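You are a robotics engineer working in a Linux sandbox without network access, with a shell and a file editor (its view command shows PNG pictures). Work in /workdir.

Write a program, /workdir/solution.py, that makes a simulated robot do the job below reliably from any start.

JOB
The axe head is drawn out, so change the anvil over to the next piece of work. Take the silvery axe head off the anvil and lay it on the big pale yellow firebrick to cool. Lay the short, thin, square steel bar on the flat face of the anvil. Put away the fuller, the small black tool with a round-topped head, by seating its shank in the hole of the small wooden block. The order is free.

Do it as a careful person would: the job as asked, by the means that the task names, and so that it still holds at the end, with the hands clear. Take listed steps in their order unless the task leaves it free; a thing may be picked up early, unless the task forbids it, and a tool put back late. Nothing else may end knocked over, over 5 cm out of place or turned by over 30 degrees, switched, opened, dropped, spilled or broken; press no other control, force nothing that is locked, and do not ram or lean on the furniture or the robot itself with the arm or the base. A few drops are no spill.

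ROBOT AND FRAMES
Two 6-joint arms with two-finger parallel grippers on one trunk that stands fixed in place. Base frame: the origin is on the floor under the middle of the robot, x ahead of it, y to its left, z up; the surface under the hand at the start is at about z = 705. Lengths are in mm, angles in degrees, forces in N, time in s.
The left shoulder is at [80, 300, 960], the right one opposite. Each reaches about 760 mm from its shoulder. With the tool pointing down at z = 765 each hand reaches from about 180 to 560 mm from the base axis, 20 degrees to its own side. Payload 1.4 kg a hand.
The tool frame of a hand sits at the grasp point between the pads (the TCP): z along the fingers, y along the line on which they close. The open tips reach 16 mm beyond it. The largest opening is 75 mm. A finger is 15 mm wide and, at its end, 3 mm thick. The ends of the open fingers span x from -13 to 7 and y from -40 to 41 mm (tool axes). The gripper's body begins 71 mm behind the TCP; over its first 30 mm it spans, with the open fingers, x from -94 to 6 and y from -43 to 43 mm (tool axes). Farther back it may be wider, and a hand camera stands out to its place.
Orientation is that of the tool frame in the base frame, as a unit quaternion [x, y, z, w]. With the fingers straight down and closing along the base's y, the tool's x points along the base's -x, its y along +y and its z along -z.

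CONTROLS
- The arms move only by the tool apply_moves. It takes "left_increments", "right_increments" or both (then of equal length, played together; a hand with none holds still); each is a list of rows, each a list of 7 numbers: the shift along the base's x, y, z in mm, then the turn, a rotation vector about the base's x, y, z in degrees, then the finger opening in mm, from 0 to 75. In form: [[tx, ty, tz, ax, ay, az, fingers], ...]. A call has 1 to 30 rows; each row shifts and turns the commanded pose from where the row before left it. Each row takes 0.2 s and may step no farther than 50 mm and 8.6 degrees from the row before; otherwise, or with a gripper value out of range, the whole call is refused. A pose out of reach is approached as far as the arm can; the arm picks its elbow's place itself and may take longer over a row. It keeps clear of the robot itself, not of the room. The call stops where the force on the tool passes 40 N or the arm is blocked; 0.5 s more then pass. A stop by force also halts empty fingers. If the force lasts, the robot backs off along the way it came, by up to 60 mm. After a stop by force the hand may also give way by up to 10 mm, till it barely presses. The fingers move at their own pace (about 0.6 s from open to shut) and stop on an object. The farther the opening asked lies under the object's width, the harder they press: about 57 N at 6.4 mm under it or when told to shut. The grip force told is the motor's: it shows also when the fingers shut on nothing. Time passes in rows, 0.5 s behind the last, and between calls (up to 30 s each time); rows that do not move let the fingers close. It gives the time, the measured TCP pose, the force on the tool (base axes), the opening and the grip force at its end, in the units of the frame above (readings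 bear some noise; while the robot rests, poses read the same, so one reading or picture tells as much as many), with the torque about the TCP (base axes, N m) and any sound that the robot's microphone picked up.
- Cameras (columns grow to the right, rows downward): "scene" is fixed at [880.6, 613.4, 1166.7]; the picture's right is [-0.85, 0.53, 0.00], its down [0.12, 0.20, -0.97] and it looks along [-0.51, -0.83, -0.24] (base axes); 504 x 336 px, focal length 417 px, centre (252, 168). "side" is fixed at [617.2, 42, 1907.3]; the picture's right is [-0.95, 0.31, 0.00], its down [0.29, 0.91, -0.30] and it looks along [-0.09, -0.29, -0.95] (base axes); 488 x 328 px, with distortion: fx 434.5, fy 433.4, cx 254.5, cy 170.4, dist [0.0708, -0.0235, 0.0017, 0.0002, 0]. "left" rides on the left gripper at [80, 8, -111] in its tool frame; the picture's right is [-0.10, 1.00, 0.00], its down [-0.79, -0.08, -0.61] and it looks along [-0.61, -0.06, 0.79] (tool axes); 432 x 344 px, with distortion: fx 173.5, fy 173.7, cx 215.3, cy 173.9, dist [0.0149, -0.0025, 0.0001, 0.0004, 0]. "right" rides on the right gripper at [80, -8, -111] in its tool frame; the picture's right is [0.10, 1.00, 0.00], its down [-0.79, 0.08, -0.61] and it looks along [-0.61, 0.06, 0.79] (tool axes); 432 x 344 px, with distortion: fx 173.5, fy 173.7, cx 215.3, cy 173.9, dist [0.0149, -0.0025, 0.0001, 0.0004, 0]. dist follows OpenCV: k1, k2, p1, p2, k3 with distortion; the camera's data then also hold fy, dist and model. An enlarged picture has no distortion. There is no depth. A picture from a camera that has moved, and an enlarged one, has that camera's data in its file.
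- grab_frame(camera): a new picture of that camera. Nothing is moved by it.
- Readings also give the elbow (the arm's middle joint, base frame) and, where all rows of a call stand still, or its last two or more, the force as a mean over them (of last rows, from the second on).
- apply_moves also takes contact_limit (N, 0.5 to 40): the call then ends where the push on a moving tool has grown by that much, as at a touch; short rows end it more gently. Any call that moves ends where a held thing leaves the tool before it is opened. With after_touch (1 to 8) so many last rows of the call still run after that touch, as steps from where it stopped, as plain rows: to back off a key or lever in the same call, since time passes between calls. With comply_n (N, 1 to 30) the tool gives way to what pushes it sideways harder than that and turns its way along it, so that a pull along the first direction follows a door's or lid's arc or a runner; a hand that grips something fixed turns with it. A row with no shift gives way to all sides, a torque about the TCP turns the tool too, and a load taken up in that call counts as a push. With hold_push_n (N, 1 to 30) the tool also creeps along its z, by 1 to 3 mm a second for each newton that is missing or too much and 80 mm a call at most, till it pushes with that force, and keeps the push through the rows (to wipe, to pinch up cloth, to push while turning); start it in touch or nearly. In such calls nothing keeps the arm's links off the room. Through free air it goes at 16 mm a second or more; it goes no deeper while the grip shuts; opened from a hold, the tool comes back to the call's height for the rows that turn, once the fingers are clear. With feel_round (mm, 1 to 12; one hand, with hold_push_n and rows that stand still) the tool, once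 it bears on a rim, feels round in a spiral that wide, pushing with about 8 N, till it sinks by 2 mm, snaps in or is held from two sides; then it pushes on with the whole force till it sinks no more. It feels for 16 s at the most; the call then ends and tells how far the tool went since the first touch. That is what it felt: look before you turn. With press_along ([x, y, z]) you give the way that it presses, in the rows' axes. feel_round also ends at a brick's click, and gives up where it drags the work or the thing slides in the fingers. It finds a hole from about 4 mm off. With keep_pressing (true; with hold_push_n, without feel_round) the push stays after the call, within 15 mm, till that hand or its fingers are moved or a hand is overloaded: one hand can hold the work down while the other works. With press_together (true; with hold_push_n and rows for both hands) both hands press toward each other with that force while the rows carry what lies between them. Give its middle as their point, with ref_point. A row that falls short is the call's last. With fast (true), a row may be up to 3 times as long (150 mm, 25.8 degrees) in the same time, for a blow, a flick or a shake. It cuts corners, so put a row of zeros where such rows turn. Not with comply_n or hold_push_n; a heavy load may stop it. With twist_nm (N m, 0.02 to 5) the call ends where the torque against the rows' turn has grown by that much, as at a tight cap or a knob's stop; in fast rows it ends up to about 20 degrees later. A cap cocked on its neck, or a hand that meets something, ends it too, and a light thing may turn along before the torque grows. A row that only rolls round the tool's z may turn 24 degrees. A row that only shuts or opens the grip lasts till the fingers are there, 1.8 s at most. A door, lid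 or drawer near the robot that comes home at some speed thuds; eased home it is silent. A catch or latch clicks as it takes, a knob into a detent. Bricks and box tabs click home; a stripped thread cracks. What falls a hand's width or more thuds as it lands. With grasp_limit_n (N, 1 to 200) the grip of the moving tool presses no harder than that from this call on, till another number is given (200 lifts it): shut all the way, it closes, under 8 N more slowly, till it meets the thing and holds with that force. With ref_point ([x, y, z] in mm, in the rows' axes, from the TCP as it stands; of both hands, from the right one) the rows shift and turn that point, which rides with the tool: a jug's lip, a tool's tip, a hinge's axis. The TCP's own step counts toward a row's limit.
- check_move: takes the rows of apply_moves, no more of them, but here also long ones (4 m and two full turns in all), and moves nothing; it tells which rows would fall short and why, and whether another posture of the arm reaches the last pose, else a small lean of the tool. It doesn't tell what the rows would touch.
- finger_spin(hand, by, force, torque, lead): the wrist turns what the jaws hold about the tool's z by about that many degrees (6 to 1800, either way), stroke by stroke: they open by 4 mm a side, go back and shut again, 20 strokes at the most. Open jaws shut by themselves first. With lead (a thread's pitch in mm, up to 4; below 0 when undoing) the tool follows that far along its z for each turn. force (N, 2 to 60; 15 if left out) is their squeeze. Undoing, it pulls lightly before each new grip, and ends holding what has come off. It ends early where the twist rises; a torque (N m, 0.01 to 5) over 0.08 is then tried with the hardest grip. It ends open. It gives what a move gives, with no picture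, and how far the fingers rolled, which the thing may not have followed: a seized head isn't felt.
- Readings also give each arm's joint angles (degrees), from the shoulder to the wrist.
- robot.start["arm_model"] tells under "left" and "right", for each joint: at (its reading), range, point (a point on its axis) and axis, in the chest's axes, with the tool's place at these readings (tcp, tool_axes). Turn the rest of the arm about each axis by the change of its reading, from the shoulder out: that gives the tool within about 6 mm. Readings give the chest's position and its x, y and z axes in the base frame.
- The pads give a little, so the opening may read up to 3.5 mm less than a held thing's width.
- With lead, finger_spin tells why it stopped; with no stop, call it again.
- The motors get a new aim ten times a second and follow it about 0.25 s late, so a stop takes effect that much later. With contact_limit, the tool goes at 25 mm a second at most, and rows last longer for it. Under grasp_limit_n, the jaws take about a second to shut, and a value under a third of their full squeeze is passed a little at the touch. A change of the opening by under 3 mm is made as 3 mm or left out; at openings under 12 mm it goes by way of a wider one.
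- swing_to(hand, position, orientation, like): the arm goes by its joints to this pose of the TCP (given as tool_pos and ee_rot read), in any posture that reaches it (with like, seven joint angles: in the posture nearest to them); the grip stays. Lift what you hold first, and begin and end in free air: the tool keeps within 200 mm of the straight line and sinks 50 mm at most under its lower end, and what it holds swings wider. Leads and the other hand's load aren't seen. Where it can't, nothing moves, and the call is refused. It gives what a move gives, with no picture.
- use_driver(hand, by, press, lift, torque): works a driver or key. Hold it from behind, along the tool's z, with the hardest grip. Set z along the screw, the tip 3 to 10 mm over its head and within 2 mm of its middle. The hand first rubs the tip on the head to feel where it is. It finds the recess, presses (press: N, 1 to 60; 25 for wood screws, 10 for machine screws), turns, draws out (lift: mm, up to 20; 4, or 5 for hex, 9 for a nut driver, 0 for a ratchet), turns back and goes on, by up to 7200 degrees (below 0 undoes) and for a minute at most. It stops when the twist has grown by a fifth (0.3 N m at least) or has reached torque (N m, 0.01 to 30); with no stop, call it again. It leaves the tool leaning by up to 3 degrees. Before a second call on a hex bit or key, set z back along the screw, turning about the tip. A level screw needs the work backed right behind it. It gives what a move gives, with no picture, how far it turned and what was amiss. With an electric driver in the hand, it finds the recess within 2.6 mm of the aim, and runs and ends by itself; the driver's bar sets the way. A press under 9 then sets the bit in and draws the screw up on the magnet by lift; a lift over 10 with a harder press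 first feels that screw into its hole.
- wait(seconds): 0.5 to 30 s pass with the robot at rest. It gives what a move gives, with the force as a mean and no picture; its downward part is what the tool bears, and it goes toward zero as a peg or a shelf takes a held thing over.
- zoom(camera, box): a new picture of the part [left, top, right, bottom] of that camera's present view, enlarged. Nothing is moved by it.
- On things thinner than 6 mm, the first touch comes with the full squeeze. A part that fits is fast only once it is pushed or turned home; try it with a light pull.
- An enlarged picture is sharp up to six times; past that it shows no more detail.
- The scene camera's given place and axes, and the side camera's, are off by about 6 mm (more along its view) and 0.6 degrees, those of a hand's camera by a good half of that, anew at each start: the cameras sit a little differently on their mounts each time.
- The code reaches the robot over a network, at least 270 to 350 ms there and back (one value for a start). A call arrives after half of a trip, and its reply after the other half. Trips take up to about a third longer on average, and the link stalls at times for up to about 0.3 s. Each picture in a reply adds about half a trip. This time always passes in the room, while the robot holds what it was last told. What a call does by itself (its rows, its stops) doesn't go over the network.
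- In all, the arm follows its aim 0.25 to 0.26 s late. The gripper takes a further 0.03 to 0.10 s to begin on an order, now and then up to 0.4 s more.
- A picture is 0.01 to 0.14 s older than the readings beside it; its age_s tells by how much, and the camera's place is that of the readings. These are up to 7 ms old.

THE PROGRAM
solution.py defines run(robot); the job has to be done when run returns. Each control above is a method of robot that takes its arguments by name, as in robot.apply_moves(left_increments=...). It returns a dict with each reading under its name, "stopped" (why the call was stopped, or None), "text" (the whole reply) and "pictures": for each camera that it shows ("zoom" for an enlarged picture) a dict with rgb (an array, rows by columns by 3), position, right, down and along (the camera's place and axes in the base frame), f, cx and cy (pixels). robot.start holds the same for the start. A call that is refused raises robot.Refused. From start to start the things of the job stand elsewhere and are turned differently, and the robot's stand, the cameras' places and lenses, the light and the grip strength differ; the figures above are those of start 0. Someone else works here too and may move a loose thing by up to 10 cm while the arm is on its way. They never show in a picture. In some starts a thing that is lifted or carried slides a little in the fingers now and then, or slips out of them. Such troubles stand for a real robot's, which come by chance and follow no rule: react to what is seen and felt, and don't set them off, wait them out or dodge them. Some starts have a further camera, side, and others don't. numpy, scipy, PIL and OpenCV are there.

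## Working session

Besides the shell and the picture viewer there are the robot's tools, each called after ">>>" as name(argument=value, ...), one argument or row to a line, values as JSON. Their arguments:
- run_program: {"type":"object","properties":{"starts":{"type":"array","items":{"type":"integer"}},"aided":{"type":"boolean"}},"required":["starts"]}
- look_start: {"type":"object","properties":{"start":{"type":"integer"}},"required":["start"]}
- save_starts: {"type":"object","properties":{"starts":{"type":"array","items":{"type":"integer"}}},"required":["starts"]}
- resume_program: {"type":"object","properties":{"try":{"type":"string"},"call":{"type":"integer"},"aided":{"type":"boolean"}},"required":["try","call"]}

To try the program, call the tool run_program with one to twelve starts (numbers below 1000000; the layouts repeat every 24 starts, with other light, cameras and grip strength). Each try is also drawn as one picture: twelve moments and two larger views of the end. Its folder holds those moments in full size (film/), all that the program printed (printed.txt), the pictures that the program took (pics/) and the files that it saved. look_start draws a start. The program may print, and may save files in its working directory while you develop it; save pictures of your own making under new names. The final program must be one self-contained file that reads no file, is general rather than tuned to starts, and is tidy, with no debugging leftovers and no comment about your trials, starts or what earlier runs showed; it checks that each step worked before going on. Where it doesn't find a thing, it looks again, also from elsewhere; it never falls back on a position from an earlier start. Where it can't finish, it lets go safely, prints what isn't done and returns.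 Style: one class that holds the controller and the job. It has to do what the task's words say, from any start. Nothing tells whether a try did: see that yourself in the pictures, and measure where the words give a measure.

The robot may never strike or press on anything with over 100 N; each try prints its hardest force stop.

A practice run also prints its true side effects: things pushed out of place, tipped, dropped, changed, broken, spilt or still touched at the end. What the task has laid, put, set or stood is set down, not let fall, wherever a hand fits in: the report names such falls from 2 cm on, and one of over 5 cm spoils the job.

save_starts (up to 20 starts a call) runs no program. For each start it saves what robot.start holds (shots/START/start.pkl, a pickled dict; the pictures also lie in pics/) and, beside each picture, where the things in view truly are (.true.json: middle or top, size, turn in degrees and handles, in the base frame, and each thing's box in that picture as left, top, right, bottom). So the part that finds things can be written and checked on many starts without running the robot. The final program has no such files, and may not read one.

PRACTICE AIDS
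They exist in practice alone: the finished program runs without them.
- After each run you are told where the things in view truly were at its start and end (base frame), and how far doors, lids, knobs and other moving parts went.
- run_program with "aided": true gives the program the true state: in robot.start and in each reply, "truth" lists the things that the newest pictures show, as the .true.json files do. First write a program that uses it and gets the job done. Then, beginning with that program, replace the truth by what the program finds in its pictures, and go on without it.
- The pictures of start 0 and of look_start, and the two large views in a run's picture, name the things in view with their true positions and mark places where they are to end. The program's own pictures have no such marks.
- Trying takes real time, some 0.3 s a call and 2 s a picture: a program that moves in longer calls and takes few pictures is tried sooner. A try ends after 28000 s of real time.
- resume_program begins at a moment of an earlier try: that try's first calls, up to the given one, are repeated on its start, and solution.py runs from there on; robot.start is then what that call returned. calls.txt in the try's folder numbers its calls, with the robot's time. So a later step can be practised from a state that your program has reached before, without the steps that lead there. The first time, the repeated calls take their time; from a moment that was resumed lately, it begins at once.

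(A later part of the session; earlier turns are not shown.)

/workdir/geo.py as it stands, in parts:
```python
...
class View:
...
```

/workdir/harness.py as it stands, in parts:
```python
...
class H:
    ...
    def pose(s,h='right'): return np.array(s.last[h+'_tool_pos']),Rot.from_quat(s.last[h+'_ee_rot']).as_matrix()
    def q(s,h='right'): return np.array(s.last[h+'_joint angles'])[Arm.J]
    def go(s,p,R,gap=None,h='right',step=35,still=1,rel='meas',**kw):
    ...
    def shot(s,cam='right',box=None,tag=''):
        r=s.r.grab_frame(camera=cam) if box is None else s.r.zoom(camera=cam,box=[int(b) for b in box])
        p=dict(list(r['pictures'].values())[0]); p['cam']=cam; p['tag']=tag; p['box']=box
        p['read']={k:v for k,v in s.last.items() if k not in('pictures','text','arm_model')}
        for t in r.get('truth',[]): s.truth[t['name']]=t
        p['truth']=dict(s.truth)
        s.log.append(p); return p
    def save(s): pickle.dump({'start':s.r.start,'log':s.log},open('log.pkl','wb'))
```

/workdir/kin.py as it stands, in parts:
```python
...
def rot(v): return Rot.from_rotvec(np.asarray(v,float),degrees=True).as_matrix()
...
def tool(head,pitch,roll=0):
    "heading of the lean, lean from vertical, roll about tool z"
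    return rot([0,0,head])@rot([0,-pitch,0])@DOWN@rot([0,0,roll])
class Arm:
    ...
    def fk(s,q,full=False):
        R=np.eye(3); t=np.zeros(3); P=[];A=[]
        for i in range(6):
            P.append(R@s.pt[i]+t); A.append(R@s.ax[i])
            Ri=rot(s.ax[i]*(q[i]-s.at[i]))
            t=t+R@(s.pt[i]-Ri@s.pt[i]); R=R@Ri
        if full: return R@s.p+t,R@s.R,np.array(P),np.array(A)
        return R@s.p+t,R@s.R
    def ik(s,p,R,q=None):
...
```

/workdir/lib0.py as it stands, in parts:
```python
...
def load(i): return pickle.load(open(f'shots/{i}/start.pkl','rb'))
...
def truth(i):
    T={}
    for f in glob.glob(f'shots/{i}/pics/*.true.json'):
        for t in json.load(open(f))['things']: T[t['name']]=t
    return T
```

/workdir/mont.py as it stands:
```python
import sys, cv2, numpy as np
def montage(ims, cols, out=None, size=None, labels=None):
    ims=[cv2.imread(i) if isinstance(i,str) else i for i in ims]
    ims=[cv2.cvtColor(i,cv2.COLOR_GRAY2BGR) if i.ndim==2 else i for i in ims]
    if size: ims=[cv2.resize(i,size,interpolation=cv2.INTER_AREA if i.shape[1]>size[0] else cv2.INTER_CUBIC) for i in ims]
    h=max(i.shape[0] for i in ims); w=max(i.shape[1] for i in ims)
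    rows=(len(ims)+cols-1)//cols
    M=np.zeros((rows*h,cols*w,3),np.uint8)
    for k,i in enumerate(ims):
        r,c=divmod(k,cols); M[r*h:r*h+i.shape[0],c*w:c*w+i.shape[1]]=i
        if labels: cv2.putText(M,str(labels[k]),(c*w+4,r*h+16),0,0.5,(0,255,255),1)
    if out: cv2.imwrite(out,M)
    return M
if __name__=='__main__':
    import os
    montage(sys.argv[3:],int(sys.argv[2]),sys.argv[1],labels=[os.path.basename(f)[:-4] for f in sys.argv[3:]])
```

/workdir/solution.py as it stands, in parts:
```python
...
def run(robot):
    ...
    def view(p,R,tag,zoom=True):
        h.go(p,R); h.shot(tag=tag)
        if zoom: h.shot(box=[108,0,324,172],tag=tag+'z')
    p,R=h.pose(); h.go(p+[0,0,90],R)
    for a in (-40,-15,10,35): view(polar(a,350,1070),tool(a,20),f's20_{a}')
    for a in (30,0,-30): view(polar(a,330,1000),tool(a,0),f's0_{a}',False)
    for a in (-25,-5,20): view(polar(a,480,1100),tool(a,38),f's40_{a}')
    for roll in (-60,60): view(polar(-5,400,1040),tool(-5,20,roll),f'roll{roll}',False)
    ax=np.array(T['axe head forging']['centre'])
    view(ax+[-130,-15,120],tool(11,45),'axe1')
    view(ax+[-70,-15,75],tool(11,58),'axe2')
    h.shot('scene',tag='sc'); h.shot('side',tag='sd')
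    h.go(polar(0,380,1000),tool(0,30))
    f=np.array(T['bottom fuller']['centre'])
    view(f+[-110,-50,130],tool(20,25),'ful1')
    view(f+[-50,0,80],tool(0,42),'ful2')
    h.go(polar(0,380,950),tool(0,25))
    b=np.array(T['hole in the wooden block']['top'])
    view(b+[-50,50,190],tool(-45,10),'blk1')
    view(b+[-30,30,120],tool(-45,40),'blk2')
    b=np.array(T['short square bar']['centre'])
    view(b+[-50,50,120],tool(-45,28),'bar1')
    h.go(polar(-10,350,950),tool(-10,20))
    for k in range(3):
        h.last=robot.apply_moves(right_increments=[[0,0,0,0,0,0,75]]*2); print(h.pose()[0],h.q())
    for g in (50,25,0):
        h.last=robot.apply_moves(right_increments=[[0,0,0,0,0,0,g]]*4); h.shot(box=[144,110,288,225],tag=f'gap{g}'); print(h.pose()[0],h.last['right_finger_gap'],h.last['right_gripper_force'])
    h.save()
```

```bash
cd /workdir; cat > errmodel.py <<'E'
from geo import *
import sys
np.set_printoptions(precision=2,suppress=True,linewidth=170)
def analyse(name):
    D=pickle.load(open(f'runs/{name}/sfm.pkl','rb')); ok=abs(D['e'])<1.5
    da,db,ka,kb=[D[k][ok] for k in('da','db','ka','kb')]
    arm=Arm(D['start'],'right'); V=[View(p) for p in D['st']]; n=len(V)
    R0=np.array([v.R for v in V]); t0=np.array([v.t for v in V])
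    B=[] # twists (omega deg, v mm at camera) per view per parameter
    for v in V:
        rd=v.p['read']; q=np.array(rd['right_joint angles'])[Arm.J]; p,R,P,A=arm.fk(q,True)
        pt=np.array(rd['right_tool_pos']); Rt=Rot.from_quat(rd['right_ee_rot']).as_matrix()
        tw=lambda a,o: np.r_[a,np.cross(np.radians(a),v.t-o)]
        cols=[tw(Rt[:,i],pt) for i in range(3)]+[np.r_[0,0,0,Rt[:,i]] for i in range(3)]
        cols+=[tw(A[i],P[i]) for i in range(6)]
        com=[(P[1]+P[2])/2,(P[2]+P[3])/2,P[4],P[5]+R[:,2]*50]; m=[1.3,1.0,0.5,0.9]; first=[1,2,3,5]
        tau=[sum(mm*np.cross((c-P[i])/1000,[0,0,-9.8])@A[i] for c,mm,f in zip(com,m,first) if f>=i) for i in range(6)]
        cols+=[tw(A[i],P[i])*tau[i] for i in range(1,5)]
        cols+=[tw(A[i],P[i])*(q[i]-[0,30,80,50,90,0][i])/57.3 for i in range(6)]
        B.append(np.array(cols).T)
    B=np.array(B)
    def fit(sel,label):
        Bs=B[:,:,sel]; pr=np.r_[[1/4]*3,[1/8]*3,[1/2]*6,[1/0.5]*4,[1/1]*6][sel]
        def epi(x):
            d=Bs@x; R=rot(d[:,:3])@R0; t=t0+d[:,3:]
            a=np.einsum('nij,nj->ni',R[ka],da); b=np.einsum('nij,nj->ni',R[kb],db); T=t[kb]-t[ka]; T/=np.linalg.norm(T,axis=1)[:,None]
            na=np.cross(a,T); nb=np.cross(b,T)
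            return (na*b).sum(1)/np.sqrt((na**2).sum(1)+(nb**2).sum(1)+1e-9)*250
        x=np.zeros(len(sel))
        for sc in (10,5,3,2,1,1,1,1):
            e=epi(x); w=1/np.sqrt(1+(e/sc)**2)/sc*0.5
            J=np.array([(epi(x+1e-3*np.eye(len(x))[k])-e)/1e-3 for k in range(len(x))]).T
            Hh=(J*w[:,None]**2).T@J+np.diag(pr**2); x=x-np.linalg.solve(Hh,J.T@(w**2*e)+pr**2*x)
        print(label,'med',round(np.median(abs(epi(x))),3),'\n  ',x,'\n   sd',np.sqrt(np.diag(np.linalg.inv(Hh))))
    print(name,'free',np.median(abs(D['e'][ok])))
    fit(list(range(6)),'tool'); fit(list(range(12)),'tool+joint'); fit(list(range(16)),'+flex'); fit(list(range(22)),'+gain')
for n in sys.argv[1:]: analyse(n)
E
python3 errmodel.py 005_start1 005_start5
```

```text
005_start1 free 0.18703699162292767
tool med 0.844 
   [  0.26   2.44   3.66  -2.21   3.21 -19.83] 
   sd [0.04 0.07 0.04 0.5  0.34 0.49]
tool+joint med 0.388 
   [  0.16  -0.39   5.06  -0.15   4.92 -10.53  -4.42   0.22   1.09   3.05   0.15  -1.17] 
   sd [0.06 0.08 1.69 0.35 1.34 0.43 1.12 0.17 0.15 0.11 0.07 1.69]
+flex med 0.352 
   [ 0.1  -0.38  3.91  1.21  3.82 -4.25  1.4  -0.37  1.02  2.85  0.4  -0.14  0.03  0.04  0.52  0.08] 
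   sd [0.06 0.08 1.7  0.49 1.34 0.8  1.33 0.35 0.34 0.13 0.08 1.7  0.02 0.04 0.06 0.23]
+gain med 0.349 
   [ 0.09 -0.39  3.85  1.57  3.78 -3.15  1.57  0.56  0.41  2.79  0.42 -0.07 -0.07  0.15  0.64 -0.23  0.04  0.9   0.17  0.15 -0.33  0.03] 
   sd [0.06 0.09 1.7  0.65 1.34 0.99 1.31 0.76 0.57 0.3  0.08 1.7  0.08 0.07 0.14 0.46 0.1  0.56 0.25 0.25 0.3  0.07]
005_start5 free 0.23751647131079312
tool med 0.722 
   [ 1.66  1.11  2.25 -6.41  7.32 -2.42] 
   sd [0.05 0.07 0.05 0.5  0.42 0.62]
tool+joint med 0.351 
   [ 0.06 -0.09  2.11 -6.55  0.33  1.39 -2.24  0.63  0.86  1.31  1.62  0.99] 
   sd [0.08 0.1  1.72 0.46 1.37 0.64 1.58 0.22 0.23 0.17 0.08 1.72]
+flex med 0.338 
   [ 0.17 -0.07  2.13 -6.34  1.26  5.29  0.06 -0.17  1.39  1.    1.62  0.94  0.04 -0.03  0.37  0.2 ] 
   sd [0.09 0.11 1.73 0.62 1.39 1.15 1.74 0.47 0.52 0.18 0.08 1.73 0.02 0.07 0.08 0.31]
+gain med 0.338 
   [ 0.16 -0.05  2.15 -6.01  1.25  6.97  0.06  0.16  0.72  1.57  1.64  0.94  0.03 -0.05  0.45 -0.03  0.04  0.23  0.28 -0.06 -0.36  0.03] 
   sd [0.08 0.11 1.73 0.7  1.39 1.44 1.75 0.94 0.69 0.51 0.08 1.73 0.1  0.09 0.19 0.46 0.14 0.64 0.3  0.34 0.34 0.08]
```

```bash
cd /workdir; cat > exp2.py <<'E'
def run(robot):
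    import builtins; pr=builtins.print; globals()['print']=lambda *a,**k:None
    h=H(robot); T=dict(h.truth)
    def polar(a,r,z): return np.array([60+r*np.cos(np.radians(a)),-300+r*np.sin(np.radians(a)),z])
    def chk(tag):
        old=dict(h.truth); h.shot(tag=tag)
        for n,t in h.truth.items():
            if n in old and 'centre' in t and np.linalg.norm(np.subtract(t['centre'],old[n]['centre']))>2: pr(tag,n,old[n]['centre'],'->',t['centre'],t['yaw'],t.get('tilt'))
    p,R=h.pose(); h.go(p+[0,0,90],R)
    h.go(polar(-5,400,1050),tool(-5,30))
    ax=np.array(T['axe head forging']['centre'])
    h.go(ax+[-60,-10,60],tool(11,58)); chk('axe')
    h.go(polar(0,380,1000),tool(0,30))
    b=np.array(T['yellow firebrick']['centre'])
    h.go(b+[-20,0,100],tool(10,30)); chk('brick')
    h.go(polar(0,380,950),tool(-20,25))
    b=np.array(T['short square bar']['centre'])
    h.go(b+[-25,25,70],tool(-45,26)); chk('bar')
    h.go(polar(0,380,950),tool(0,25))
    f=np.array(T['bottom fuller']['centre'])
    h.go(f+[-110,-50,130],tool(20,25)); chk('ful1')
    h.go(f+[-40,0,75],tool(0,42)); chk('ful2')
    h.go(f+[-110,-50,130],tool(20,25)); chk('ful3')
    h.save()
E
cat kin.py harness.py exp2.py > solution.py
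```

```text
(no output)
```

>>> run_program(
  starts=[0,1,2,3,4,6,7,8,9,10,11,12],
  aided=true,
)

```text
start 0: the program ran to its end; ended at 29 s after 17 calls; force stops 0; side effects: none; picture: runs/006_start0/film.png
truly, at the start (base frame, mm): axe head forging middle [712.0, -406.0, 926.0], turned -169.0 degrees; yellow firebrick middle [495.0, -212.0, 737.0], turned -135.0 degrees; short square bar middle [580.0, -523.0, 711.0], turned -45.0 degrees; anvil face top [682.0, -401.0, 920.0], turned -79.0 degrees; bottom fuller middle [537.0, 14.0, 740.0], turned -90.0 degrees; hole in the wooden block top [460.0, -460.0, 714.0], turned -135.0 degrees; forge door middle [166.0, -732.0, 887.0], turned to 0.0 degrees (shut 0.0, open 100.0); cross-pein hammer middle [665.0, 326.0, 721.0], turned -135.0 degrees; lid middle [385.0, -541.0, 781.0], turned -135.0 degrees; borax tub middle [385.0, -541.0, 744.0], turned -135.0 degrees; beeswax tin middle [-99.0, -495.0, 716.0], turned -135.0 degrees; ball-pein hammer middle [154.0, -186.0, 717.0], turned -135.0 degrees; oil tin lid middle [477.0, -668.0, 910.0], turned -135.0 degrees; quench oil tin middle [477.0, -668.0, 800.0], turned -135.0 degrees; wax brush middle [-172.0, -557.0, 711.0], turned -50.0 degrees
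truly, at the end (base frame, mm): axe head forging middle [712.0, -406.0, 926.0], turned -169.0 degrees; yellow firebrick middle [495.0, -212.0, 737.0], turned -135.0 degrees; short square bar middle [580.0, -523.0, 711.0], turned -45.0 degrees; anvil face top [682.0, -401.0, 920.0], turned -79.0 degrees; bottom fuller middle [537.0, 14.0, 740.0], turned -90.0 degrees; hole in the wooden block top [460.0, -460.0, 714.0], turned -135.0 degrees; cross-pein hammer middle [665.0, 326.0, 721.0], turned -135.0 degrees; ball-pein hammer middle [154.0, -186.0, 717.0], turned -135.0 degrees
truly, parts that move: forge door turns from 0 (shut) to 100 (open) degrees: 0 at the start, 0 to 0 on the way, 0 at the end

start 1: the program ran to its end; ended at 28 s after 17 calls; force stops 0; side effects: none; picture: runs/006_start1/film.png
truly, at the start (base frame, mm): axe head forging middle [712.0, -335.0, 926.0], turned -169.0 degrees; yellow firebrick middle [495.0, -141.0, 737.0], turned -135.0 degrees; short square bar middle [580.0, -453.0, 711.0], turned -45.0 degrees; anvil face top [682.0, -331.0, 920.0], turned -79.0 degrees; bottom fuller middle [537.0, 85.0, 740.0], turned -90.0 degrees; hole in the wooden block top [460.0, -389.0, 714.0], turned -135.0 degrees; lid middle [385.0, -470.0, 781.0], turned -135.0 degrees; borax tub middle [385.0, -470.0, 744.0], turned -135.0 degrees; cross-pein hammer middle [665.0, 396.0, 721.0], turned -135.0 degrees; oil tin lid middle [477.0, -598.0, 910.0], turned -135.0 degrees; quench oil tin middle [477.0, -598.0, 800.0], turned -135.0 degrees; ball-pein hammer middle [154.0, -115.0, 717.0], turned -135.0 degrees; forge door middle [166.0, -661.0, 887.0], turned to 0.0 degrees (shut 0.0, open 100.0)
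truly, at the end (base frame, mm): axe head forging middle [712.0, -335.0, 926.0], turned -169.0 degrees; yellow firebrick middle [495.0, -141.0, 737.0], turned -135.0 degrees; short square bar middle [580.0, -453.0, 711.0], turned -45.0 degrees; anvil face top [682.0, -331.0, 920.0], turned -79.0 degrees; bottom fuller middle [634.0, 88.0, 727.0], turned -94.0 degrees; hole in the wooden block top [460.0, -389.0, 714.0], turned -135.0 degrees; cross-pein hammer middle [665.0, 396.0, 721.0], turned -135.0 degrees; ball-pein hammer middle [154.0, -115.0, 717.0], turned -135.0 degrees
truly, parts that move: forge door turns from 0 (shut) to 100 (open) degrees: 0 at the start, 0 to 0 on the way, 0 at the end
ful2 bottom fuller [537.0, 85.0, 740.0] -> [634.0, 88.0, 727.0] -94.0 90

start 2: the program ran to its end; ended at 29 s after 17 calls; force stops 0; side effects: none; picture: runs/006_start2/film.png
truly, at the start (base frame, mm): axe head forging middle [712.0, -406.0, 926.0], turned -169.0 degrees; yellow firebrick middle [495.0, -212.0, 737.0], turned -135.0 degrees; short square bar middle [580.0, -523.0, 711.0], turned -45.0 degrees; anvil face top [682.0, -401.0, 920.0], turned -79.0 degrees; bottom fuller middle [537.0, 14.0, 740.0], turned -90.0 degrees; hole in the wooden block top [460.0, -460.0, 714.0], turned -135.0 degrees; forge door middle [166.0, -732.0, 887.0], turned to 0.0 degrees (shut 0.0, open 100.0); lid middle [385.0, -541.0, 781.0], turned -135.0 degrees; cross-pein hammer middle [665.0, 326.0, 721.0], turned -135.0 degrees; borax tub middle [385.0, -541.0, 744.0], turned -135.0 degrees; beeswax tin middle [-99.0, -495.0, 716.0], turned -135.0 degrees; ball-pein hammer middle [154.0, -186.0, 717.0], turned -135.0 degrees; oil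 tin lid middle [477.0, -668.0, 910.0], turned -135.0 degrees; quench oil tin middle [477.0, -668.0, 800.0], turned -135.0 degrees; wax brush middle [-172.0, -557.0, 711.0], turned -50.0 degrees
truly, at the end (base frame, mm): axe head forging middle [712.0, -406.0, 926.0], turned -169.0 degrees; yellow firebrick middle [495.0, -212.0, 737.0], turned -135.0 degrees; short square bar middle [580.0, -523.0, 711.0], turned -45.0 degrees; anvil face top [682.0, -401.0, 920.0], turned -79.0 degrees; bottom fuller middle [635.0, 46.0, 727.0], turned -92.0 degrees; hole in the wooden block top [460.0, -460.0, 714.0], turned -135.0 degrees; cross-pein hammer middle [665.0, 326.0, 721.0], turned -135.0 degrees; ball-pein hammer middle [154.0, -186.0, 717.0], turned -135.0 degrees
truly, parts that move: forge door turns from 0 (shut) to 100 (open) degrees: 0 at the start, 0 to 0 on the way, 0 at the end
ful2 bottom fuller [537.0, 14.0, 740.0] -> [635.0, 46.0, 727.0] -92.0 90

start 3: the program ran to its end; ended at 28 s after 17 calls; force stops 0; side effects: none; picture: runs/006_start3/film.png
truly, at the start (base frame, mm): axe head forging middle [712.0, -335.0, 926.0], turned -169.0 degrees; yellow firebrick middle [495.0, -141.0, 737.0], turned -135.0 degrees; short square bar middle [580.0, -453.0, 711.0], turned -45.0 degrees; anvil face top [682.0, -331.0, 920.0], turned -79.0 degrees; bottom fuller middle [537.0, 85.0, 740.0], turned -90.0 degrees; hole in the wooden block top [460.0, -389.0, 714.0], turned -135.0 degrees; lid middle [385.0, -470.0, 781.0], turned -135.0 degrees; borax tub middle [385.0, -470.0, 744.0], turned -135.0 degrees; cross-pein hammer middle [665.0, 396.0, 721.0], turned -135.0 degrees; oil tin lid middle [477.0, -598.0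, 910.0], turned -135.0 degrees; quench oil tin middle [477.0, -598.0, 800.0], turned -135.0 degrees; ball-pein hammer middle [154.0, -115.0, 717.0], turned -135.0 degrees; forge door middle [166.0, -661.0, 887.0], turned to 0.0 degrees (shut 0.0, open 100.0)
truly, at the end (base frame, mm): axe head forging middle [712.0, -335.0, 926.0], turned -169.0 degrees; yellow firebrick middle [495.0, -141.0, 737.0], turned -135.0 degrees; short square bar middle [580.0, -453.0, 711.0], turned -45.0 degrees; anvil face top [682.0, -331.0, 920.0], turned -79.0 degrees; bottom fuller middle [537.0, 85.0, 740.0], turned -90.0 degrees; hole in the wooden block top [460.0, -389.0, 714.0], turned -135.0 degrees; cross-pein hammer middle [665.0, 396.0, 721.0], turned -135.0 degrees; ball-pein hammer middle [154.0, -115.0, 717.0], turned -135.0 degrees
truly, parts that move: forge door turns from 0 (shut) to 100 (open) degrees: 0 at the start, 0 to 0 on the way, 0 at the end

start 4: the program ran to its end; ended at 28 s after 17 calls; force stops 0; side effects: none; picture: runs/006_start4/film.png
truly, at the start (base frame, mm): axe head forging middle [712.0, -406.0, 926.0], turned -169.0 degrees; yellow firebrick middle [495.0, -212.0, 737.0], turned -135.0 degrees; short square bar middle [580.0, -523.0, 711.0], turned -45.0 degrees; anvil face top [682.0, -401.0, 920.0], turned -79.0 degrees; bottom fuller middle [537.0, 14.0, 740.0], turned -90.0 degrees; hole in the wooden block top [460.0, -460.0, 714.0], turned -135.0 degrees; cross-pein hammer middle [665.0, 326.0, 721.0], turned -135.0 degrees; lid middle [385.0, -541.0, 781.0], turned -135.0 degrees; borax tub middle [385.0, -541.0, 744.0], turned -135.0 degrees; ball-pein hammer middle [154.0, -186.0, 717.0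], turned -135.0 degrees; oil tin lid middle [477.0, -668.0, 910.0], turned -135.0 degrees; quench oil tin middle [477.0, -668.0, 800.0], turned -135.0 degrees
truly, at the end (base frame, mm): axe head forging middle [712.0, -406.0, 926.0], turned -169.0 degrees; yellow firebrick middle [495.0, -212.0, 737.0], turned -135.0 degrees; short square bar middle [580.0, -523.0, 711.0], turned -45.0 degrees; anvil face top [682.0, -401.0, 920.0], turned -79.0 degrees; bottom fuller middle [537.0, 14.0, 740.0], turned -90.0 degrees; hole in the wooden block top [460.0, -460.0, 714.0], turned -135.0 degrees; cross-pein hammer middle [665.0, 326.0, 721.0], turned -135.0 degrees; ball-pein hammer middle [154.0, -186.0, 717.0], turned -135.0 degrees

start 6: the program ran to its end; ended at 28 s after 17 calls; force stops 0; side effects: none; picture: runs/006_start6/film.png
truly, at the start (base frame, mm): axe head forging middle [712.0, -335.0, 926.0], turned -169.0 degrees; yellow firebrick middle [495.0, -141.0, 737.0], turned -135.0 degrees; short square bar middle [580.0, -453.0, 711.0], turned -45.0 degrees; anvil face top [682.0, -331.0, 920.0], turned -79.0 degrees; bottom fuller middle [537.0, 85.0, 740.0], turned -90.0 degrees; hole in the wooden block top [460.0, -389.0, 714.0], turned -135.0 degrees; lid middle [385.0, -470.0, 781.0], turned -135.0 degrees; borax tub middle [385.0, -470.0, 744.0], turned -135.0 degrees; cross-pein hammer middle [665.0, 396.0, 721.0], turned -135.0 degrees; oil tin lid middle [477.0, -598.0, 910.0], turned -135.0 degrees; quench oil tin middle [477.0, -598.0, 800.0], turned -135.0 degrees; ball-pein hammer middle [154.0, -115.0, 717.0], turned -135.0 degrees
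truly, at the end (base frame, mm): axe head forging middle [712.0, -335.0, 926.0], turned -169.0 degrees; yellow firebrick middle [495.0, -141.0, 737.0], turned -135.0 degrees; short square bar middle [580.0, -453.0, 711.0], turned -45.0 degrees; anvil face top [682.0, -331.0, 920.0], turned -79.0 degrees; bottom fuller middle [529.0, 144.0, 729.0], turned 82.0 degrees; hole in the wooden block top [460.0, -389.0, 714.0], turned -135.0 degrees; cross-pein hammer middle [665.0, 396.0, 721.0], turned -135.0 degrees; ball-pein hammer middle [154.0, -115.0, 717.0], turned -135.0 degrees
ful2 bottom fuller [537.0, 85.0, 740.0] -> [529.0, 144.0, 729.0] 82.0 121

start 7: the program ran to its end; ended at 28 s after 17 calls; force stops 0; side effects: none; picture: runs/006_start7/film.png
truly, at the start (base frame, mm): axe head forging middle [712.0, -406.0, 926.0], turned -169.0 degrees; yellow firebrick middle [495.0, -212.0, 737.0], turned -135.0 degrees; short square bar middle [580.0, -523.0, 711.0], turned -45.0 degrees; anvil face top [682.0, -401.0, 920.0], turned -79.0 degrees; bottom fuller middle [537.0, 14.0, 740.0], turned -90.0 degrees; hole in the wooden block top [460.0, -460.0, 714.0], turned -135.0 degrees; cross-pein hammer middle [665.0, 326.0, 721.0], turned -135.0 degrees; lid middle [385.0, -541.0, 781.0], turned -135.0 degrees; borax tub middle [385.0, -541.0, 744.0], turned -135.0 degrees; ball-pein hammer middle [154.0, -186.0, 717.0], turned -135.0 degrees; oil tin lid middle [477.0, -668.0, 910.0], turned -135.0 degrees; quench oil tin middle [477.0, -668.0, 800.0], turned -135.0 degrees
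truly, at the end (base frame, mm): axe head forging middle [712.0, -406.0, 926.0], turned -169.0 degrees; yellow firebrick middle [495.0, -212.0, 737.0], turned -135.0 degrees; short square bar middle [580.0, -523.0, 711.0], turned -45.0 degrees; anvil face top [682.0, -401.0, 920.0], turned -79.0 degrees; bottom fuller middle [537.0, 14.0, 740.0], turned -90.0 degrees; hole in the wooden block top [460.0, -460.0, 714.0], turned -135.0 degrees; cross-pein hammer middle [665.0, 326.0, 721.0], turned -135.0 degrees; ball-pein hammer middle [154.0, -186.0, 717.0], turned -135.0 degrees

start 8: the program ran to its end; ended at 27 s after 17 calls; force stops 0; side effects: none; picture: runs/006_start8/film.png
truly, at the start (base frame, mm): axe head forging middle [712.0, -335.0, 926.0], turned -169.0 degrees; yellow firebrick middle [495.0, -141.0, 737.0], turned -135.0 degrees; short square bar middle [580.0, -453.0, 711.0], turned -45.0 degrees; anvil face top [682.0, -331.0, 920.0], turned -79.0 degrees; bottom fuller middle [537.0, 85.0, 740.0], turned -90.0 degrees; hole in the wooden block top [460.0, -389.0, 714.0], turned -135.0 degrees; lid middle [385.0, -470.0, 781.0], turned -135.0 degrees; borax tub middle [385.0, -470.0, 744.0], turned -135.0 degrees; cross-pein hammer middle [665.0, 396.0, 721.0], turned -135.0 degrees; oil tin lid middle [477.0, -598.0, 910.0], turned -135.0 degrees; quench oil tin middle [477.0, -598.0, 800.0], turned -135.0 degrees; ball-pein hammer middle [154.0, -115.0, 717.0], turned -135.0 degrees; forge door middle [166.0, -661.0, 887.0], turned to 0.0 degrees (shut 0.0, open 100.0)
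truly, at the end (base frame, mm): axe head forging middle [712.0, -335.0, 926.0], turned -169.0 degrees; yellow firebrick middle [495.0, -141.0, 737.0], turned -135.0 degrees; short square bar middle [580.0, -453.0, 711.0], turned -45.0 degrees; anvil face top [682.0, -331.0, 920.0], turned -79.0 degrees; bottom fuller middle [537.0, 85.0, 740.0], turned -90.0 degrees; hole in the wooden block top [460.0, -389.0, 714.0], turned -135.0 degrees; cross-pein hammer middle [665.0, 396.0, 721.0], turned -135.0 degrees; ball-pein hammer middle [154.0, -115.0, 717.0], turned -135.0 degrees
truly, parts that move: forge door turns from 0 (shut) to 100 (open) degrees: 0 at the start, 0 to 0 on the way, 0 at the end

start 9: the program ran to its end; ended at 27 s after 17 calls; force stops 0; side effects: none; picture: runs/006_start9/film.png
truly, at the start (base frame, mm): axe head forging middle [712.0, -335.0, 926.0], turned -169.0 degrees; yellow firebrick middle [495.0, -141.0, 737.0], turned -135.0 degrees; short square bar middle [580.0, -453.0, 711.0], turned -45.0 degrees; anvil face top [682.0, -331.0, 920.0], turned -79.0 degrees; bottom fuller middle [537.0, 85.0, 740.0], turned -90.0 degrees; hole in the wooden block top [460.0, -389.0, 714.0], turned -135.0 degrees; lid middle [385.0, -470.0, 781.0], turned -135.0 degrees; borax tub middle [385.0, -470.0, 744.0], turned -135.0 degrees; cross-pein hammer middle [665.0, 396.0, 721.0], turned -135.0 degrees; oil tin lid middle [477.0, -598.0, 910.0], turned -135.0 degrees; quench oil tin middle [477.0, -598.0, 800.0], turned -135.0 degrees; ball-pein hammer middle [154.0, -115.0, 717.0], turned -135.0 degrees; forge door middle [166.0, -661.0, 887.0], turned to 0.0 degrees (shut 0.0, open 100.0)
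truly, at the end (base frame, mm): axe head forging middle [712.0, -335.0, 926.0], turned -169.0 degrees; yellow firebrick middle [495.0, -141.0, 737.0], turned -135.0 degrees; short square bar middle [580.0, -453.0, 711.0], turned -45.0 degrees; anvil face top [682.0, -331.0, 920.0], turned -79.0 degrees; bottom fuller middle [537.0, 85.0, 740.0], turned -90.0 degrees; hole in the wooden block top [460.0, -389.0, 714.0], turned -135.0 degrees; cross-pein hammer middle [665.0, 396.0, 721.0], turned -135.0 degrees; ball-pein hammer middle [154.0, -115.0, 717.0], turned -135.0 degrees
truly, parts that move: forge door turns from 0 (shut) to 100 (open) degrees: 0 at the start, 0 to 0 on the way, 0 at the end

start 10: the program ran to its end; ended at 28 s after 17 calls; force stops 0; side effects: none; picture: runs/006_start10/film.png
truly, at the start (base frame, mm): axe head forging middle [712.0, -335.0, 926.0], turned -169.0 degrees; yellow firebrick middle [495.0, -141.0, 737.0], turned -135.0 degrees; short square bar middle [580.0, -453.0, 711.0], turned -45.0 degrees; anvil face top [682.0, -331.0, 920.0], turned -79.0 degrees; bottom fuller middle [537.0, 85.0, 740.0], turned -90.0 degrees; hole in the wooden block top [460.0, -389.0, 714.0], turned -135.0 degrees; lid middle [385.0, -470.0, 781.0], turned -135.0 degrees; borax tub middle [385.0, -470.0, 744.0], turned -135.0 degrees; cross-pein hammer middle [665.0, 396.0, 721.0], turned -135.0 degrees; oil tin lid middle [477.0, -598.0, 910.0], turned -135.0 degrees; quench oil tin middle [477.0, -598.0, 800.0], turned -135.0 degrees; ball-pein hammer middle [154.0, -115.0, 717.0], turned -135.0 degrees; forge door middle [166.0, -661.0, 887.0], turned to 0.0 degrees (shut 0.0, open 100.0)
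truly, at the end (base frame, mm): axe head forging middle [712.0, -335.0, 926.0], turned -169.0 degrees; yellow firebrick middle [495.0, -141.0, 737.0], turned -135.0 degrees; short square bar middle [580.0, -453.0, 711.0], turned -45.0 degrees; anvil face top [682.0, -331.0, 920.0], turned -79.0 degrees; bottom fuller middle [537.0, 85.0, 740.0], turned -90.0 degrees; hole in the wooden block top [460.0, -389.0, 714.0], turned -135.0 degrees; cross-pein hammer middle [665.0, 396.0, 721.0], turned -135.0 degrees; ball-pein hammer middle [154.0, -115.0, 717.0], turned -135.0 degrees
truly, parts that move: forge door turns from 0 (shut) to 100 (open) degrees: 0 at the start, 0 to 0 on the way, 0 at the end

start 11: the program ran to its end; ended at 29 s after 17 calls; force stops 0; side effects: none; picture: runs/006_start11/film.png
truly, at the start (base frame, mm): axe head forging middle [712.0, -406.0, 926.0], turned -169.0 degrees; yellow firebrick middle [495.0, -212.0, 737.0], turned -135.0 degrees; short square bar middle [580.0, -523.0, 711.0], turned -45.0 degrees; anvil face top [682.0, -401.0, 920.0], turned -79.0 degrees; bottom fuller middle [537.0, 14.0, 740.0], turned -90.0 degrees; hole in the wooden block top [460.0, -460.0, 714.0], turned -135.0 degrees; forge door middle [166.0, -732.0, 887.0], turned to 0.0 degrees (shut 0.0, open 100.0); cross-pein hammer middle [665.0, 326.0, 721.0], turned -135.0 degrees; lid middle [385.0, -541.0, 781.0], turned -135.0 degrees; borax tub middle [385.0, -541.0, 744.0], turned -135.0 degrees; beeswax tin middle [-99.0, -495.0, 716.0], turned -135.0 degrees; ball-pein hammer middle [154.0, -186.0, 717.0], turned -135.0 degrees; oil tin lid middle [477.0, -668.0, 910.0], turned -135.0 degrees; quench oil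 tin middle [477.0, -668.0, 800.0], turned -135.0 degrees
truly, at the end (base frame, mm): axe head forging middle [712.0, -406.0, 926.0], turned -169.0 degrees; yellow firebrick middle [495.0, -212.0, 737.0], turned -135.0 degrees; short square bar middle [580.0, -523.0, 711.0], turned -45.0 degrees; anvil face top [682.0, -401.0, 920.0], turned -79.0 degrees; bottom fuller middle [537.0, 14.0, 740.0], turned -90.0 degrees; hole in the wooden block top [460.0, -460.0, 714.0], turned -135.0 degrees; cross-pein hammer middle [665.0, 326.0, 721.0], turned -135.0 degrees; ball-pein hammer middle [154.0, -186.0, 717.0], turned -135.0 degrees
truly, parts that move: forge door turns from 0 (shut) to 100 (open) degrees: 0 at the start, 0 to 0 on the way, 0 at the end

start 12: the program ran to its end; ended at 30 s after 17 calls; force stops 0; side effects: none; picture: runs/006_start12/film.png
truly, at the start (base frame, mm): axe head forging middle [712.0, -406.0, 926.0], turned -169.0 degrees; yellow firebrick middle [495.0, -212.0, 737.0], turned -135.0 degrees; short square bar middle [580.0, -523.0, 711.0], turned -45.0 degrees; anvil face top [682.0, -401.0, 920.0], turned -79.0 degrees; bottom fuller middle [537.0, 14.0, 740.0], turned -90.0 degrees; hole in the wooden block top [460.0, -460.0, 714.0], turned -135.0 degrees; forge door middle [166.0, -732.0, 887.0], turned to 0.0 degrees (shut 0.0, open 100.0); lid middle [385.0, -541.0, 781.0], turned -135.0 degrees; cross-pein hammer middle [665.0, 326.0, 721.0], turned -135.0 degrees; borax tub middle [385.0, -541.0, 744.0], turned -135.0 degrees; beeswax tin middle [-99.0, -495.0, 716.0], turned -135.0 degrees; ball-pein hammer middle [154.0, -186.0, 717.0], turned -135.0 degrees; oil tin lid middle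 [477.0, -668.0, 910.0], turned -135.0 degrees; quench oil tin middle [477.0, -668.0, 800.0], turned -135.0 degrees
truly, at the end (base frame, mm): axe head forging middle [712.0, -406.0, 926.0], turned -169.0 degrees; yellow firebrick middle [495.0, -212.0, 737.0], turned -135.0 degrees; short square bar middle [580.0, -523.0, 711.0], turned -45.0 degrees; anvil face top [682.0, -401.0, 920.0], turned -79.0 degrees; bottom fuller middle [537.0, 14.0, 740.0], turned -90.0 degrees; hole in the wooden block top [460.0, -460.0, 714.0], turned -135.0 degrees; cross-pein hammer middle [665.0, 326.0, 721.0], turned -135.0 degrees; ball-pein hammer middle [154.0, -186.0, 717.0], turned -135.0 degrees
truly, parts that move: forge door turns from 0 (shut) to 100 (open) degrees: 0 at the start, 0 to 0 on the way, 0 at the end
```

```bash
cd /workdir; cat > exp3.py <<'E'
def run(robot):
    import builtins; pr=builtins.print; globals()['print']=lambda *a,**k:None
    h=H(robot); T=dict(h.truth); F=[]
    def polar(a,r,z): return np.array([60+r*np.cos(np.radians(a)),-300+r*np.sin(np.radians(a)),z])
    def go(p,R,hand='right',**k):
        q0=h.q(hand); h.go(p,R,h=hand,rel='cmd',**k); F.append(dict(hand=hand,p=np.array(p,float),R=R,q0=q0,q=h.q(hand),pose=h.pose(hand),F=h.last[hand+'_contact_force'],stopped=h.last['stopped']))
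    def zoomat(cam,X,mag,tag):
        p=h.shot(cam,tag=tag); Y=np.c_[p['right'],p['down'],p['along']].T@(np.array(X)-p['position']); u=p['f']*Y[:2]/Y[2]+[p['cx'],p['cy']]
        Hh,W=p['rgb'].shape[:2]; w,hh=W/mag/2,Hh/mag/2; u=np.clip(u,[w,hh],[W-w,Hh-hh]); h.shot(cam,box=[u[0]-w,u[1]-hh,u[0]+w,u[1]+hh],tag=tag+'z')
    for hd,g in ((-57,75),(33,75),(33,15)):
        go([400,300,990],tool(hd,0),'left',gap=g,still=4); zoomat('scene',[400,300,1070],1.6,f'grip{hd}_{g}')
    go([300,330,950],tool(0,0),'left',gap=75)
    p,R=h.pose(); go(p+[0,0,90],R)
    def view(p,R,tag,X=None,mag=2):
        go(p,R)
        if X is None: h.shot(tag=tag)
        else: zoomat('right',X,mag,tag)
    for a in (-30,-5,20): view(polar(a,350,1070),tool(a,20),f's20_{a}')
    for a in (25,-15): view(polar(a,330,1000),tool(a,0),f's0_{a}')
    ax=np.array(T['axe head forging']['centre'])
    view(polar(-5,440,1030),tool(-5,20,70),'ax0',ax,2.5)
    view(polar(-20,500,1080),tool(-10,33,-70),'ax1',ax,2.5)
    view(polar(-25,500,1100),tool(-25,38),'ax2',ax,2.5)
    view(polar(10,500,1100),tool(-10,38),'ax3',ax,2.5)
    view(polar(-9,540,1040),tool(-9,36),'ax4',ax,2.5)
    view(polar(5,540,1000),tool(-25,40,40),'ax5',ax,2)
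    view(ax+[-70,-15,55],tool(11,58),'ax6',ax,2)
    view(ax+[-70,45,45],tool(-30,58),'ax7',ax,2)
    view(ax+[-70,-85,45],tool(35,58),'ax8',ax,2)
    go(polar(0,380,1000),tool(0,30))
    f=np.array(T['bottom fuller']['centre'])
    view(f+[-110,-50,130],tool(20,15),'ful1',f,4)
    view(f+[-50,0,60],tool(0,42),'ful2',f,3)
    view(f+[-45,-30,80],tool(60,30),'ful3',f,3)
    view(f+[-55,20,60],tool(-20,45),'ful4',f,3)
    go(polar(0,380,950),tool(0,25))
    b=np.array(T['hole in the wooden block']['top'])+[0,0,25]
    view(b+[-20,20,150],tool(-45,0),'blk1',b,3)
    view(b+[-30,30,80],tool(-45,40),'blk2',b,2.5)
    view(b+[-30,20,130],tool(0,10),'blk3',b,3)
    view(b+[-10,50,130],tool(-85,10),'blk4',b,3)
    b=np.array(T['short square bar']['centre'])
    view(b+[-50,50,120],tool(-45,22),'bar1',b,2)
    rng=np.random.default_rng(1)
    for k in range(14):
        a=rng.uniform(-25,35); p=polar(a,rng.uniform(330,450),rng.uniform(880,980)); R=tool(a+rng.uniform(-30,30),rng.uniform(10,50))
        go(p,R)
        if k%2==0:
            d=rng.normal(size=3); d*=3/np.linalg.norm(d)
            for j in (1,2,3,4,3,2,1,0): go(p+j*d,R)
    pickle.dump(F,open('fric.pkl','wb')); h.save()
E
cat kin.py harness.py exp3.py > solution.py
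```

```text
(no output)
```

>>> run_program(
  starts=[0],
  aided=true,
)

```text
start 0: the program ran to its end; ended at 205 s after 147 calls; force stops 0; side effects: none; picture: runs/007_start0/film.png
truly, at the start (base frame, mm): axe head forging middle [712.0, -406.0, 926.0], turned -169.0 degrees; yellow firebrick middle [495.0, -212.0, 737.0], turned -135.0 degrees; short square bar middle [580.0, -523.0, 711.0], turned -45.0 degrees; anvil face top [682.0, -401.0, 920.0], turned -79.0 degrees; bottom fuller middle [537.0, 14.0, 740.0], turned -90.0 degrees; hole in the wooden block top [460.0, -460.0, 714.0], turned -135.0 degrees; forge door middle [166.0, -732.0, 887.0], turned to 0.0 degrees (shut 0.0, open 100.0); cross-pein hammer middle [665.0, 326.0, 721.0], turned -135.0 degrees; lid middle [385.0, -541.0, 781.0], turned -135.0 degrees; borax tub middle [385.0, -541.0, 744.0], turned -135.0 degrees; beeswax tin middle [-99.0, -495.0, 716.0], turned -135.0 degrees; ball-pein hammer middle [154.0, -186.0, 717.0], turned -135.0 degrees; oil tin lid middle [477.0, -668.0, 910.0], turned -135.0 degrees; quench oil tin middle [477.0, -668.0, 800.0], turned -135.0 degrees; wax brush middle [-172.0, -557.0, 711.0], turned -50.0 degrees
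truly, at the end (base frame, mm): axe head forging middle [712.0, -406.0, 926.0], turned -169.0 degrees; yellow firebrick middle [495.0, -212.0, 737.0], turned -135.0 degrees; short square bar middle [580.0, -523.0, 711.0], turned -45.0 degrees; anvil face top [682.0, -401.0, 920.0], turned -79.0 degrees; bottom fuller middle [537.0, 14.0, 740.0], turned -90.0 degrees; hole in the wooden block top [460.0, -460.0, 714.0], turned -135.0 degrees; cross-pein hammer middle [665.0, 326.0, 721.0], turned -135.0 degrees; ball-pein hammer middle [154.0, -186.0, 717.0], turned -135.0 degrees; lid middle [385.0, -541.0, 781.0], turned -135.0 degrees; borax tub middle [385.0, -541.0, 744.0], turned -135.0 degrees
truly, parts that move: forge door turns from 0 (shut) to 100 (open) degrees: 0 at the start, 0 to 0 on the way, 0 at the end; forge gas knob turns from 0 (shut) to 90 (open) degrees: 0 at the start, 0 to 0 on the way, 0 at the end
```

```bash
cd /workdir; ls; python3 -c "
import pickle,cv2
from mont import montage
L=pickle.load(open('runs/007_start0/log.pkl','rb'))['log']
S=[p for p in L if p['tag'].startswith('grip') and p['box'] is not None]
montage([p['rgb'][...,::-1] for p in S],3,'pics/a.png',labels=[p['tag'] for p in S])
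S=[p for p in L if p['cam']=='right' and p['box'] is not None]
montage([p['rgb'][...,::-1] for p in S],5,'pics/b.png',size=(346,275),labels=[p['tag'] for p in S])
"
python3 -c "
import pickle
from kin import *
np.set_printoptions(precision=1,suppress=True,linewidth=170)
D=pickle.load(open('runs/007_start0/log.pkl','rb')); a=Arm(D['start'],'right')
for f in pickle.load(open('runs/007_start0/fric.pkl','rb'))[24:62]:
    if f['hand']!='right': continue
    q,e=a.ik(f['p'],f['R'],f['q']); print('dq',f['q']-f['q0'],'q-qc',f['q']-q,'perr',f['pose'][0]-f['p'],round(e,1),f['stopped'] or '')
"
```

```text
errmodel.py
exp1.py
exp2.py
exp3.py
geo.py
harness.py
kin.py
lib0.py
mont.py
pics
runs
sfm.py
shots
solution.py
start0
tab.txt
dq [-45.6 -45.8  36.4   4.7 -38.5 -58.9] q-qc [ 1.6  1.1  0.1 -0.3  2.9  3.1] perr [ 0.6  4.6 -7.6] 0.0 
dq [-22.9  30.5 -34.2  27.9  -1.   21.5] q-qc [ 1.3  0.7 -2.1  1.6  1.9  2.2] perr [4.5 3.3 3.6] 0.0 
dq [  9.  -22.1  60.9 -72.5  20.    3.2] q-qc [ 1.5  1.6 -1.8  2.4  2.5  2.9] perr [ 1.6  4.7 -4.3] 0.0 
dq [ -6.1   9.9 -36.8  50.1 -22.7 -44.4] q-qc [ 1.6 -0.9  1.1 -1.1  2.6  3.1] perr [1.5 5.6 1.7] 0.0 
dq [ 1.7  3.7 -6.  10.4 10.7 86.1] q-qc [ 0.9  1.  -1.8  2.6  0.7  2.5] perr [0.9 5.4 1.3] 0.0 
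dq [ -0.9  13.8 -14.2 -16.    2.1 -42.3] q-qc [ 1.5  0.4 -1.8  2.8  2.6  3. ] perr [0.9 8.2 4.5] 0.0 
dq [ 23.1 -17.   16.9  -1.3 -20.  -50.8] q-qc [ 1.2  0.5  1.4 -1.8  2.4  2.9] perr [-1.2  3.8 -8.6] 0.0 
dq [-0.2  0.  -1.   0.6 -0.1 -0.2] q-qc [ 1.2  0.2  1.2 -1.8  2.4  2.9] perr [ 0.1  4.6 -6.7] 0.0 
dq [-0.1  0.  -0.6  0.5  0.  -0.2] q-qc [ 1.4  0.   1.4 -2.   2.5  3. ] perr [-0.2  5.3 -6.2] 0.0 
dq [-0.2  0.  -0.7  0.5  0.  -0.2] q-qc [ 1.4 -0.2  1.5 -2.1  2.6  3. ] perr [-0.2  6.1 -4.8] 0.0 
dq [-0.2  0.  -1.   0.7  0.  -0.2] q-qc [ 1.5 -0.5  1.3 -2.   2.7  3. ] perr [ 0.6  6.3 -2.1] 0.0 
dq [0.1 0.  0.  0.  0.  0. ] q-qc [ 1.3 -0.2  0.5 -1.4  2.6  2.8] perr [ 2.2  5.  -0.2] 0.0 
dq [ 0.2  0.   0.7 -0.6  0.   0.1] q-qc [ 1.3  0.   0.4 -1.4  2.5  2.7] perr [ 2.8  4.7 -0.9] 0.0 
dq [ 0.1  0.   0.7 -0.4  0.   0. ] q-qc [ 1.1  0.2  0.3 -1.1  2.4  2.4] perr [ 2.4  3.9 -2.3] 0.0 
dq [ 0.3  0.   0.8 -0.7  0.   0.2] q-qc [ 1.2  0.5  0.3 -1.2  2.3  2.4] perr [ 2.3  3.9 -3.9] 0.0 
dq [  3.6 -27.3  21.3   3.5   9.2  24.1] q-qc [ 1.3  1.3 -1.1 -0.   2.1  2.3] perr [ 4.4  4.3 -1.8] 0.0 
dq [16.5  6.4  0.2 -6.4 11.3 24.3] q-qc [ 1.1  0.9 -0.8  1.2  2.   2.4] perr [-1.7  2.7 -1.7] 0.0 
dq [ 0.1 -0.1  0.   0.   0.   0. ] q-qc [ 1.2  1.4 -1.5  1.3  2.   2.4] perr [ 1.1  3.9 -1.5] 0.0 
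dq [0.  0.  0.3 0.  0.  0.1] q-qc [ 1.1  2.  -1.9  1.4  2.   2.4] perr [ 1.9  4.4 -3. ] 0.0 
dq [ 0.2 -0.4  0.6  0.   0.   0.1] q-qc [ 1.3  2.3 -2.   1.4  2.   2.5] perr [ 1.8  5.  -4. ] 0.0 
dq [ 0.  -0.7  0.8  0.   0.1  0.1] q-qc [ 1.2  2.2 -1.9  1.5  2.   2.5] perr [ 1.5  4.9 -4.1] 0.0 
dq [ 0.   0.1  0.  -0.1  0.   0. ] q-qc [ 1.3  1.7 -1.2  1.3  2.1  2.6] perr [-0.8  4.  -4.2] 0.0 
dq [ 0.   0.  -0.4  0.   0.   0. ] q-qc [ 1.3  1.  -0.9  1.3  2.1  2.6] perr [-1.5  3.9 -2.1] 0.0 
dq [ 0.   0.4 -0.7 -0.1  0.   0. ] q-qc [ 1.4  0.8 -0.9  1.1  2.1  2.7] perr [-1.4  4.5 -0.9] 0.0 
dq [ 0.   0.8 -1.   0.   0.   0. ] q-qc [ 1.4  1.  -1.2  1.   2.1  2.7] perr [ 0.1  5.4 -0.3] 0.0 
dq [-38.4  -7.5   0.6  -5.6 -29.8 -48.7] q-qc [ 1.4 -1.2  1.5 -2.1  3.   3.1] perr [0.9 3.  0.7] 0.0 
dq [17.5  4.8  9.4 -6.9  3.8 -0.9] q-qc [ 1.5 -0.7 -0.4 -0.7  2.2  3.4] perr [4.1 5.4 6.9] 0.0 
dq [-0.2  0.4  0.1 -0.2  0.  -0.2] q-qc [ 1.5 -0.9  0.2 -1.   2.4  3.4] perr [1.9 5.5 4.5] 0.0 
dq [-0.1  0.8  0.  -0.1 -0.1 -0.2] q-qc [ 1.7 -0.7  0.8 -1.1  2.4  3.5] perr [-1.   5.9  0.3] 0.0 
dq [-0.3  0.6 -0.6 -0.1  0.  -0.2] q-qc [ 1.7 -0.7  0.8 -1.3  2.5  3.5] perr [-0.4  5.9  0.5] 0.0 
dq [-0.3  0.6 -0.3  0.   0.  -0.3] q-qc [ 1.6 -0.6  1.1 -1.4  2.6  3.5] perr [-1.3  4.9 -0.9] 0.0 
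dq [ 0.1 -0.1  0.   0.   0.   0. ] q-qc [ 1.5 -0.2  0.5 -1.3  2.5  3.2] perr [ 1.1  4.4 -1.1] 0.0 
dq [ 0.2  0.   0.  -0.1  0.   0. ] q-qc [ 1.4  0.4 -0.1 -1.3  2.4  3. ] perr [ 3.8  3.8 -1.4] 0.0 
dq [ 0.3 -0.3  0.7 -0.1  0.1  0.2] q-qc [ 1.4  0.7  0.  -1.4  2.4  2.9] perr [ 2.8  4.6 -3.5] 0.0 
dq [ 0.4 -0.6  0.6 -0.1  0.2  0.2] q-qc [ 1.6  0.7  0.1 -1.4  2.4  2.9] perr [ 3.1  5.  -3.4] 0.0 
dq [  7.8  15.7 -19.    1.7  14.7  26.1] q-qc [ 1.3  0.1 -0.5 -0.2  2.3  2.3] perr [2.3 5.4 1.6] 0.0 
dq [-32.7  -3.9 -15.3  27.4  -0.5  -2.9] q-qc [ 1.7 -0.3  0.1 -0.2  2.9  3.2] perr [2.5 5.6 1.8] 0.0 
dq [-0.1  0.   0.   0.   0.  -0.2] q-qc [ 1.8  0.3 -0.7 -0.   3.   3.1] perr [5.2 5.2 1.6] 0.0 
```

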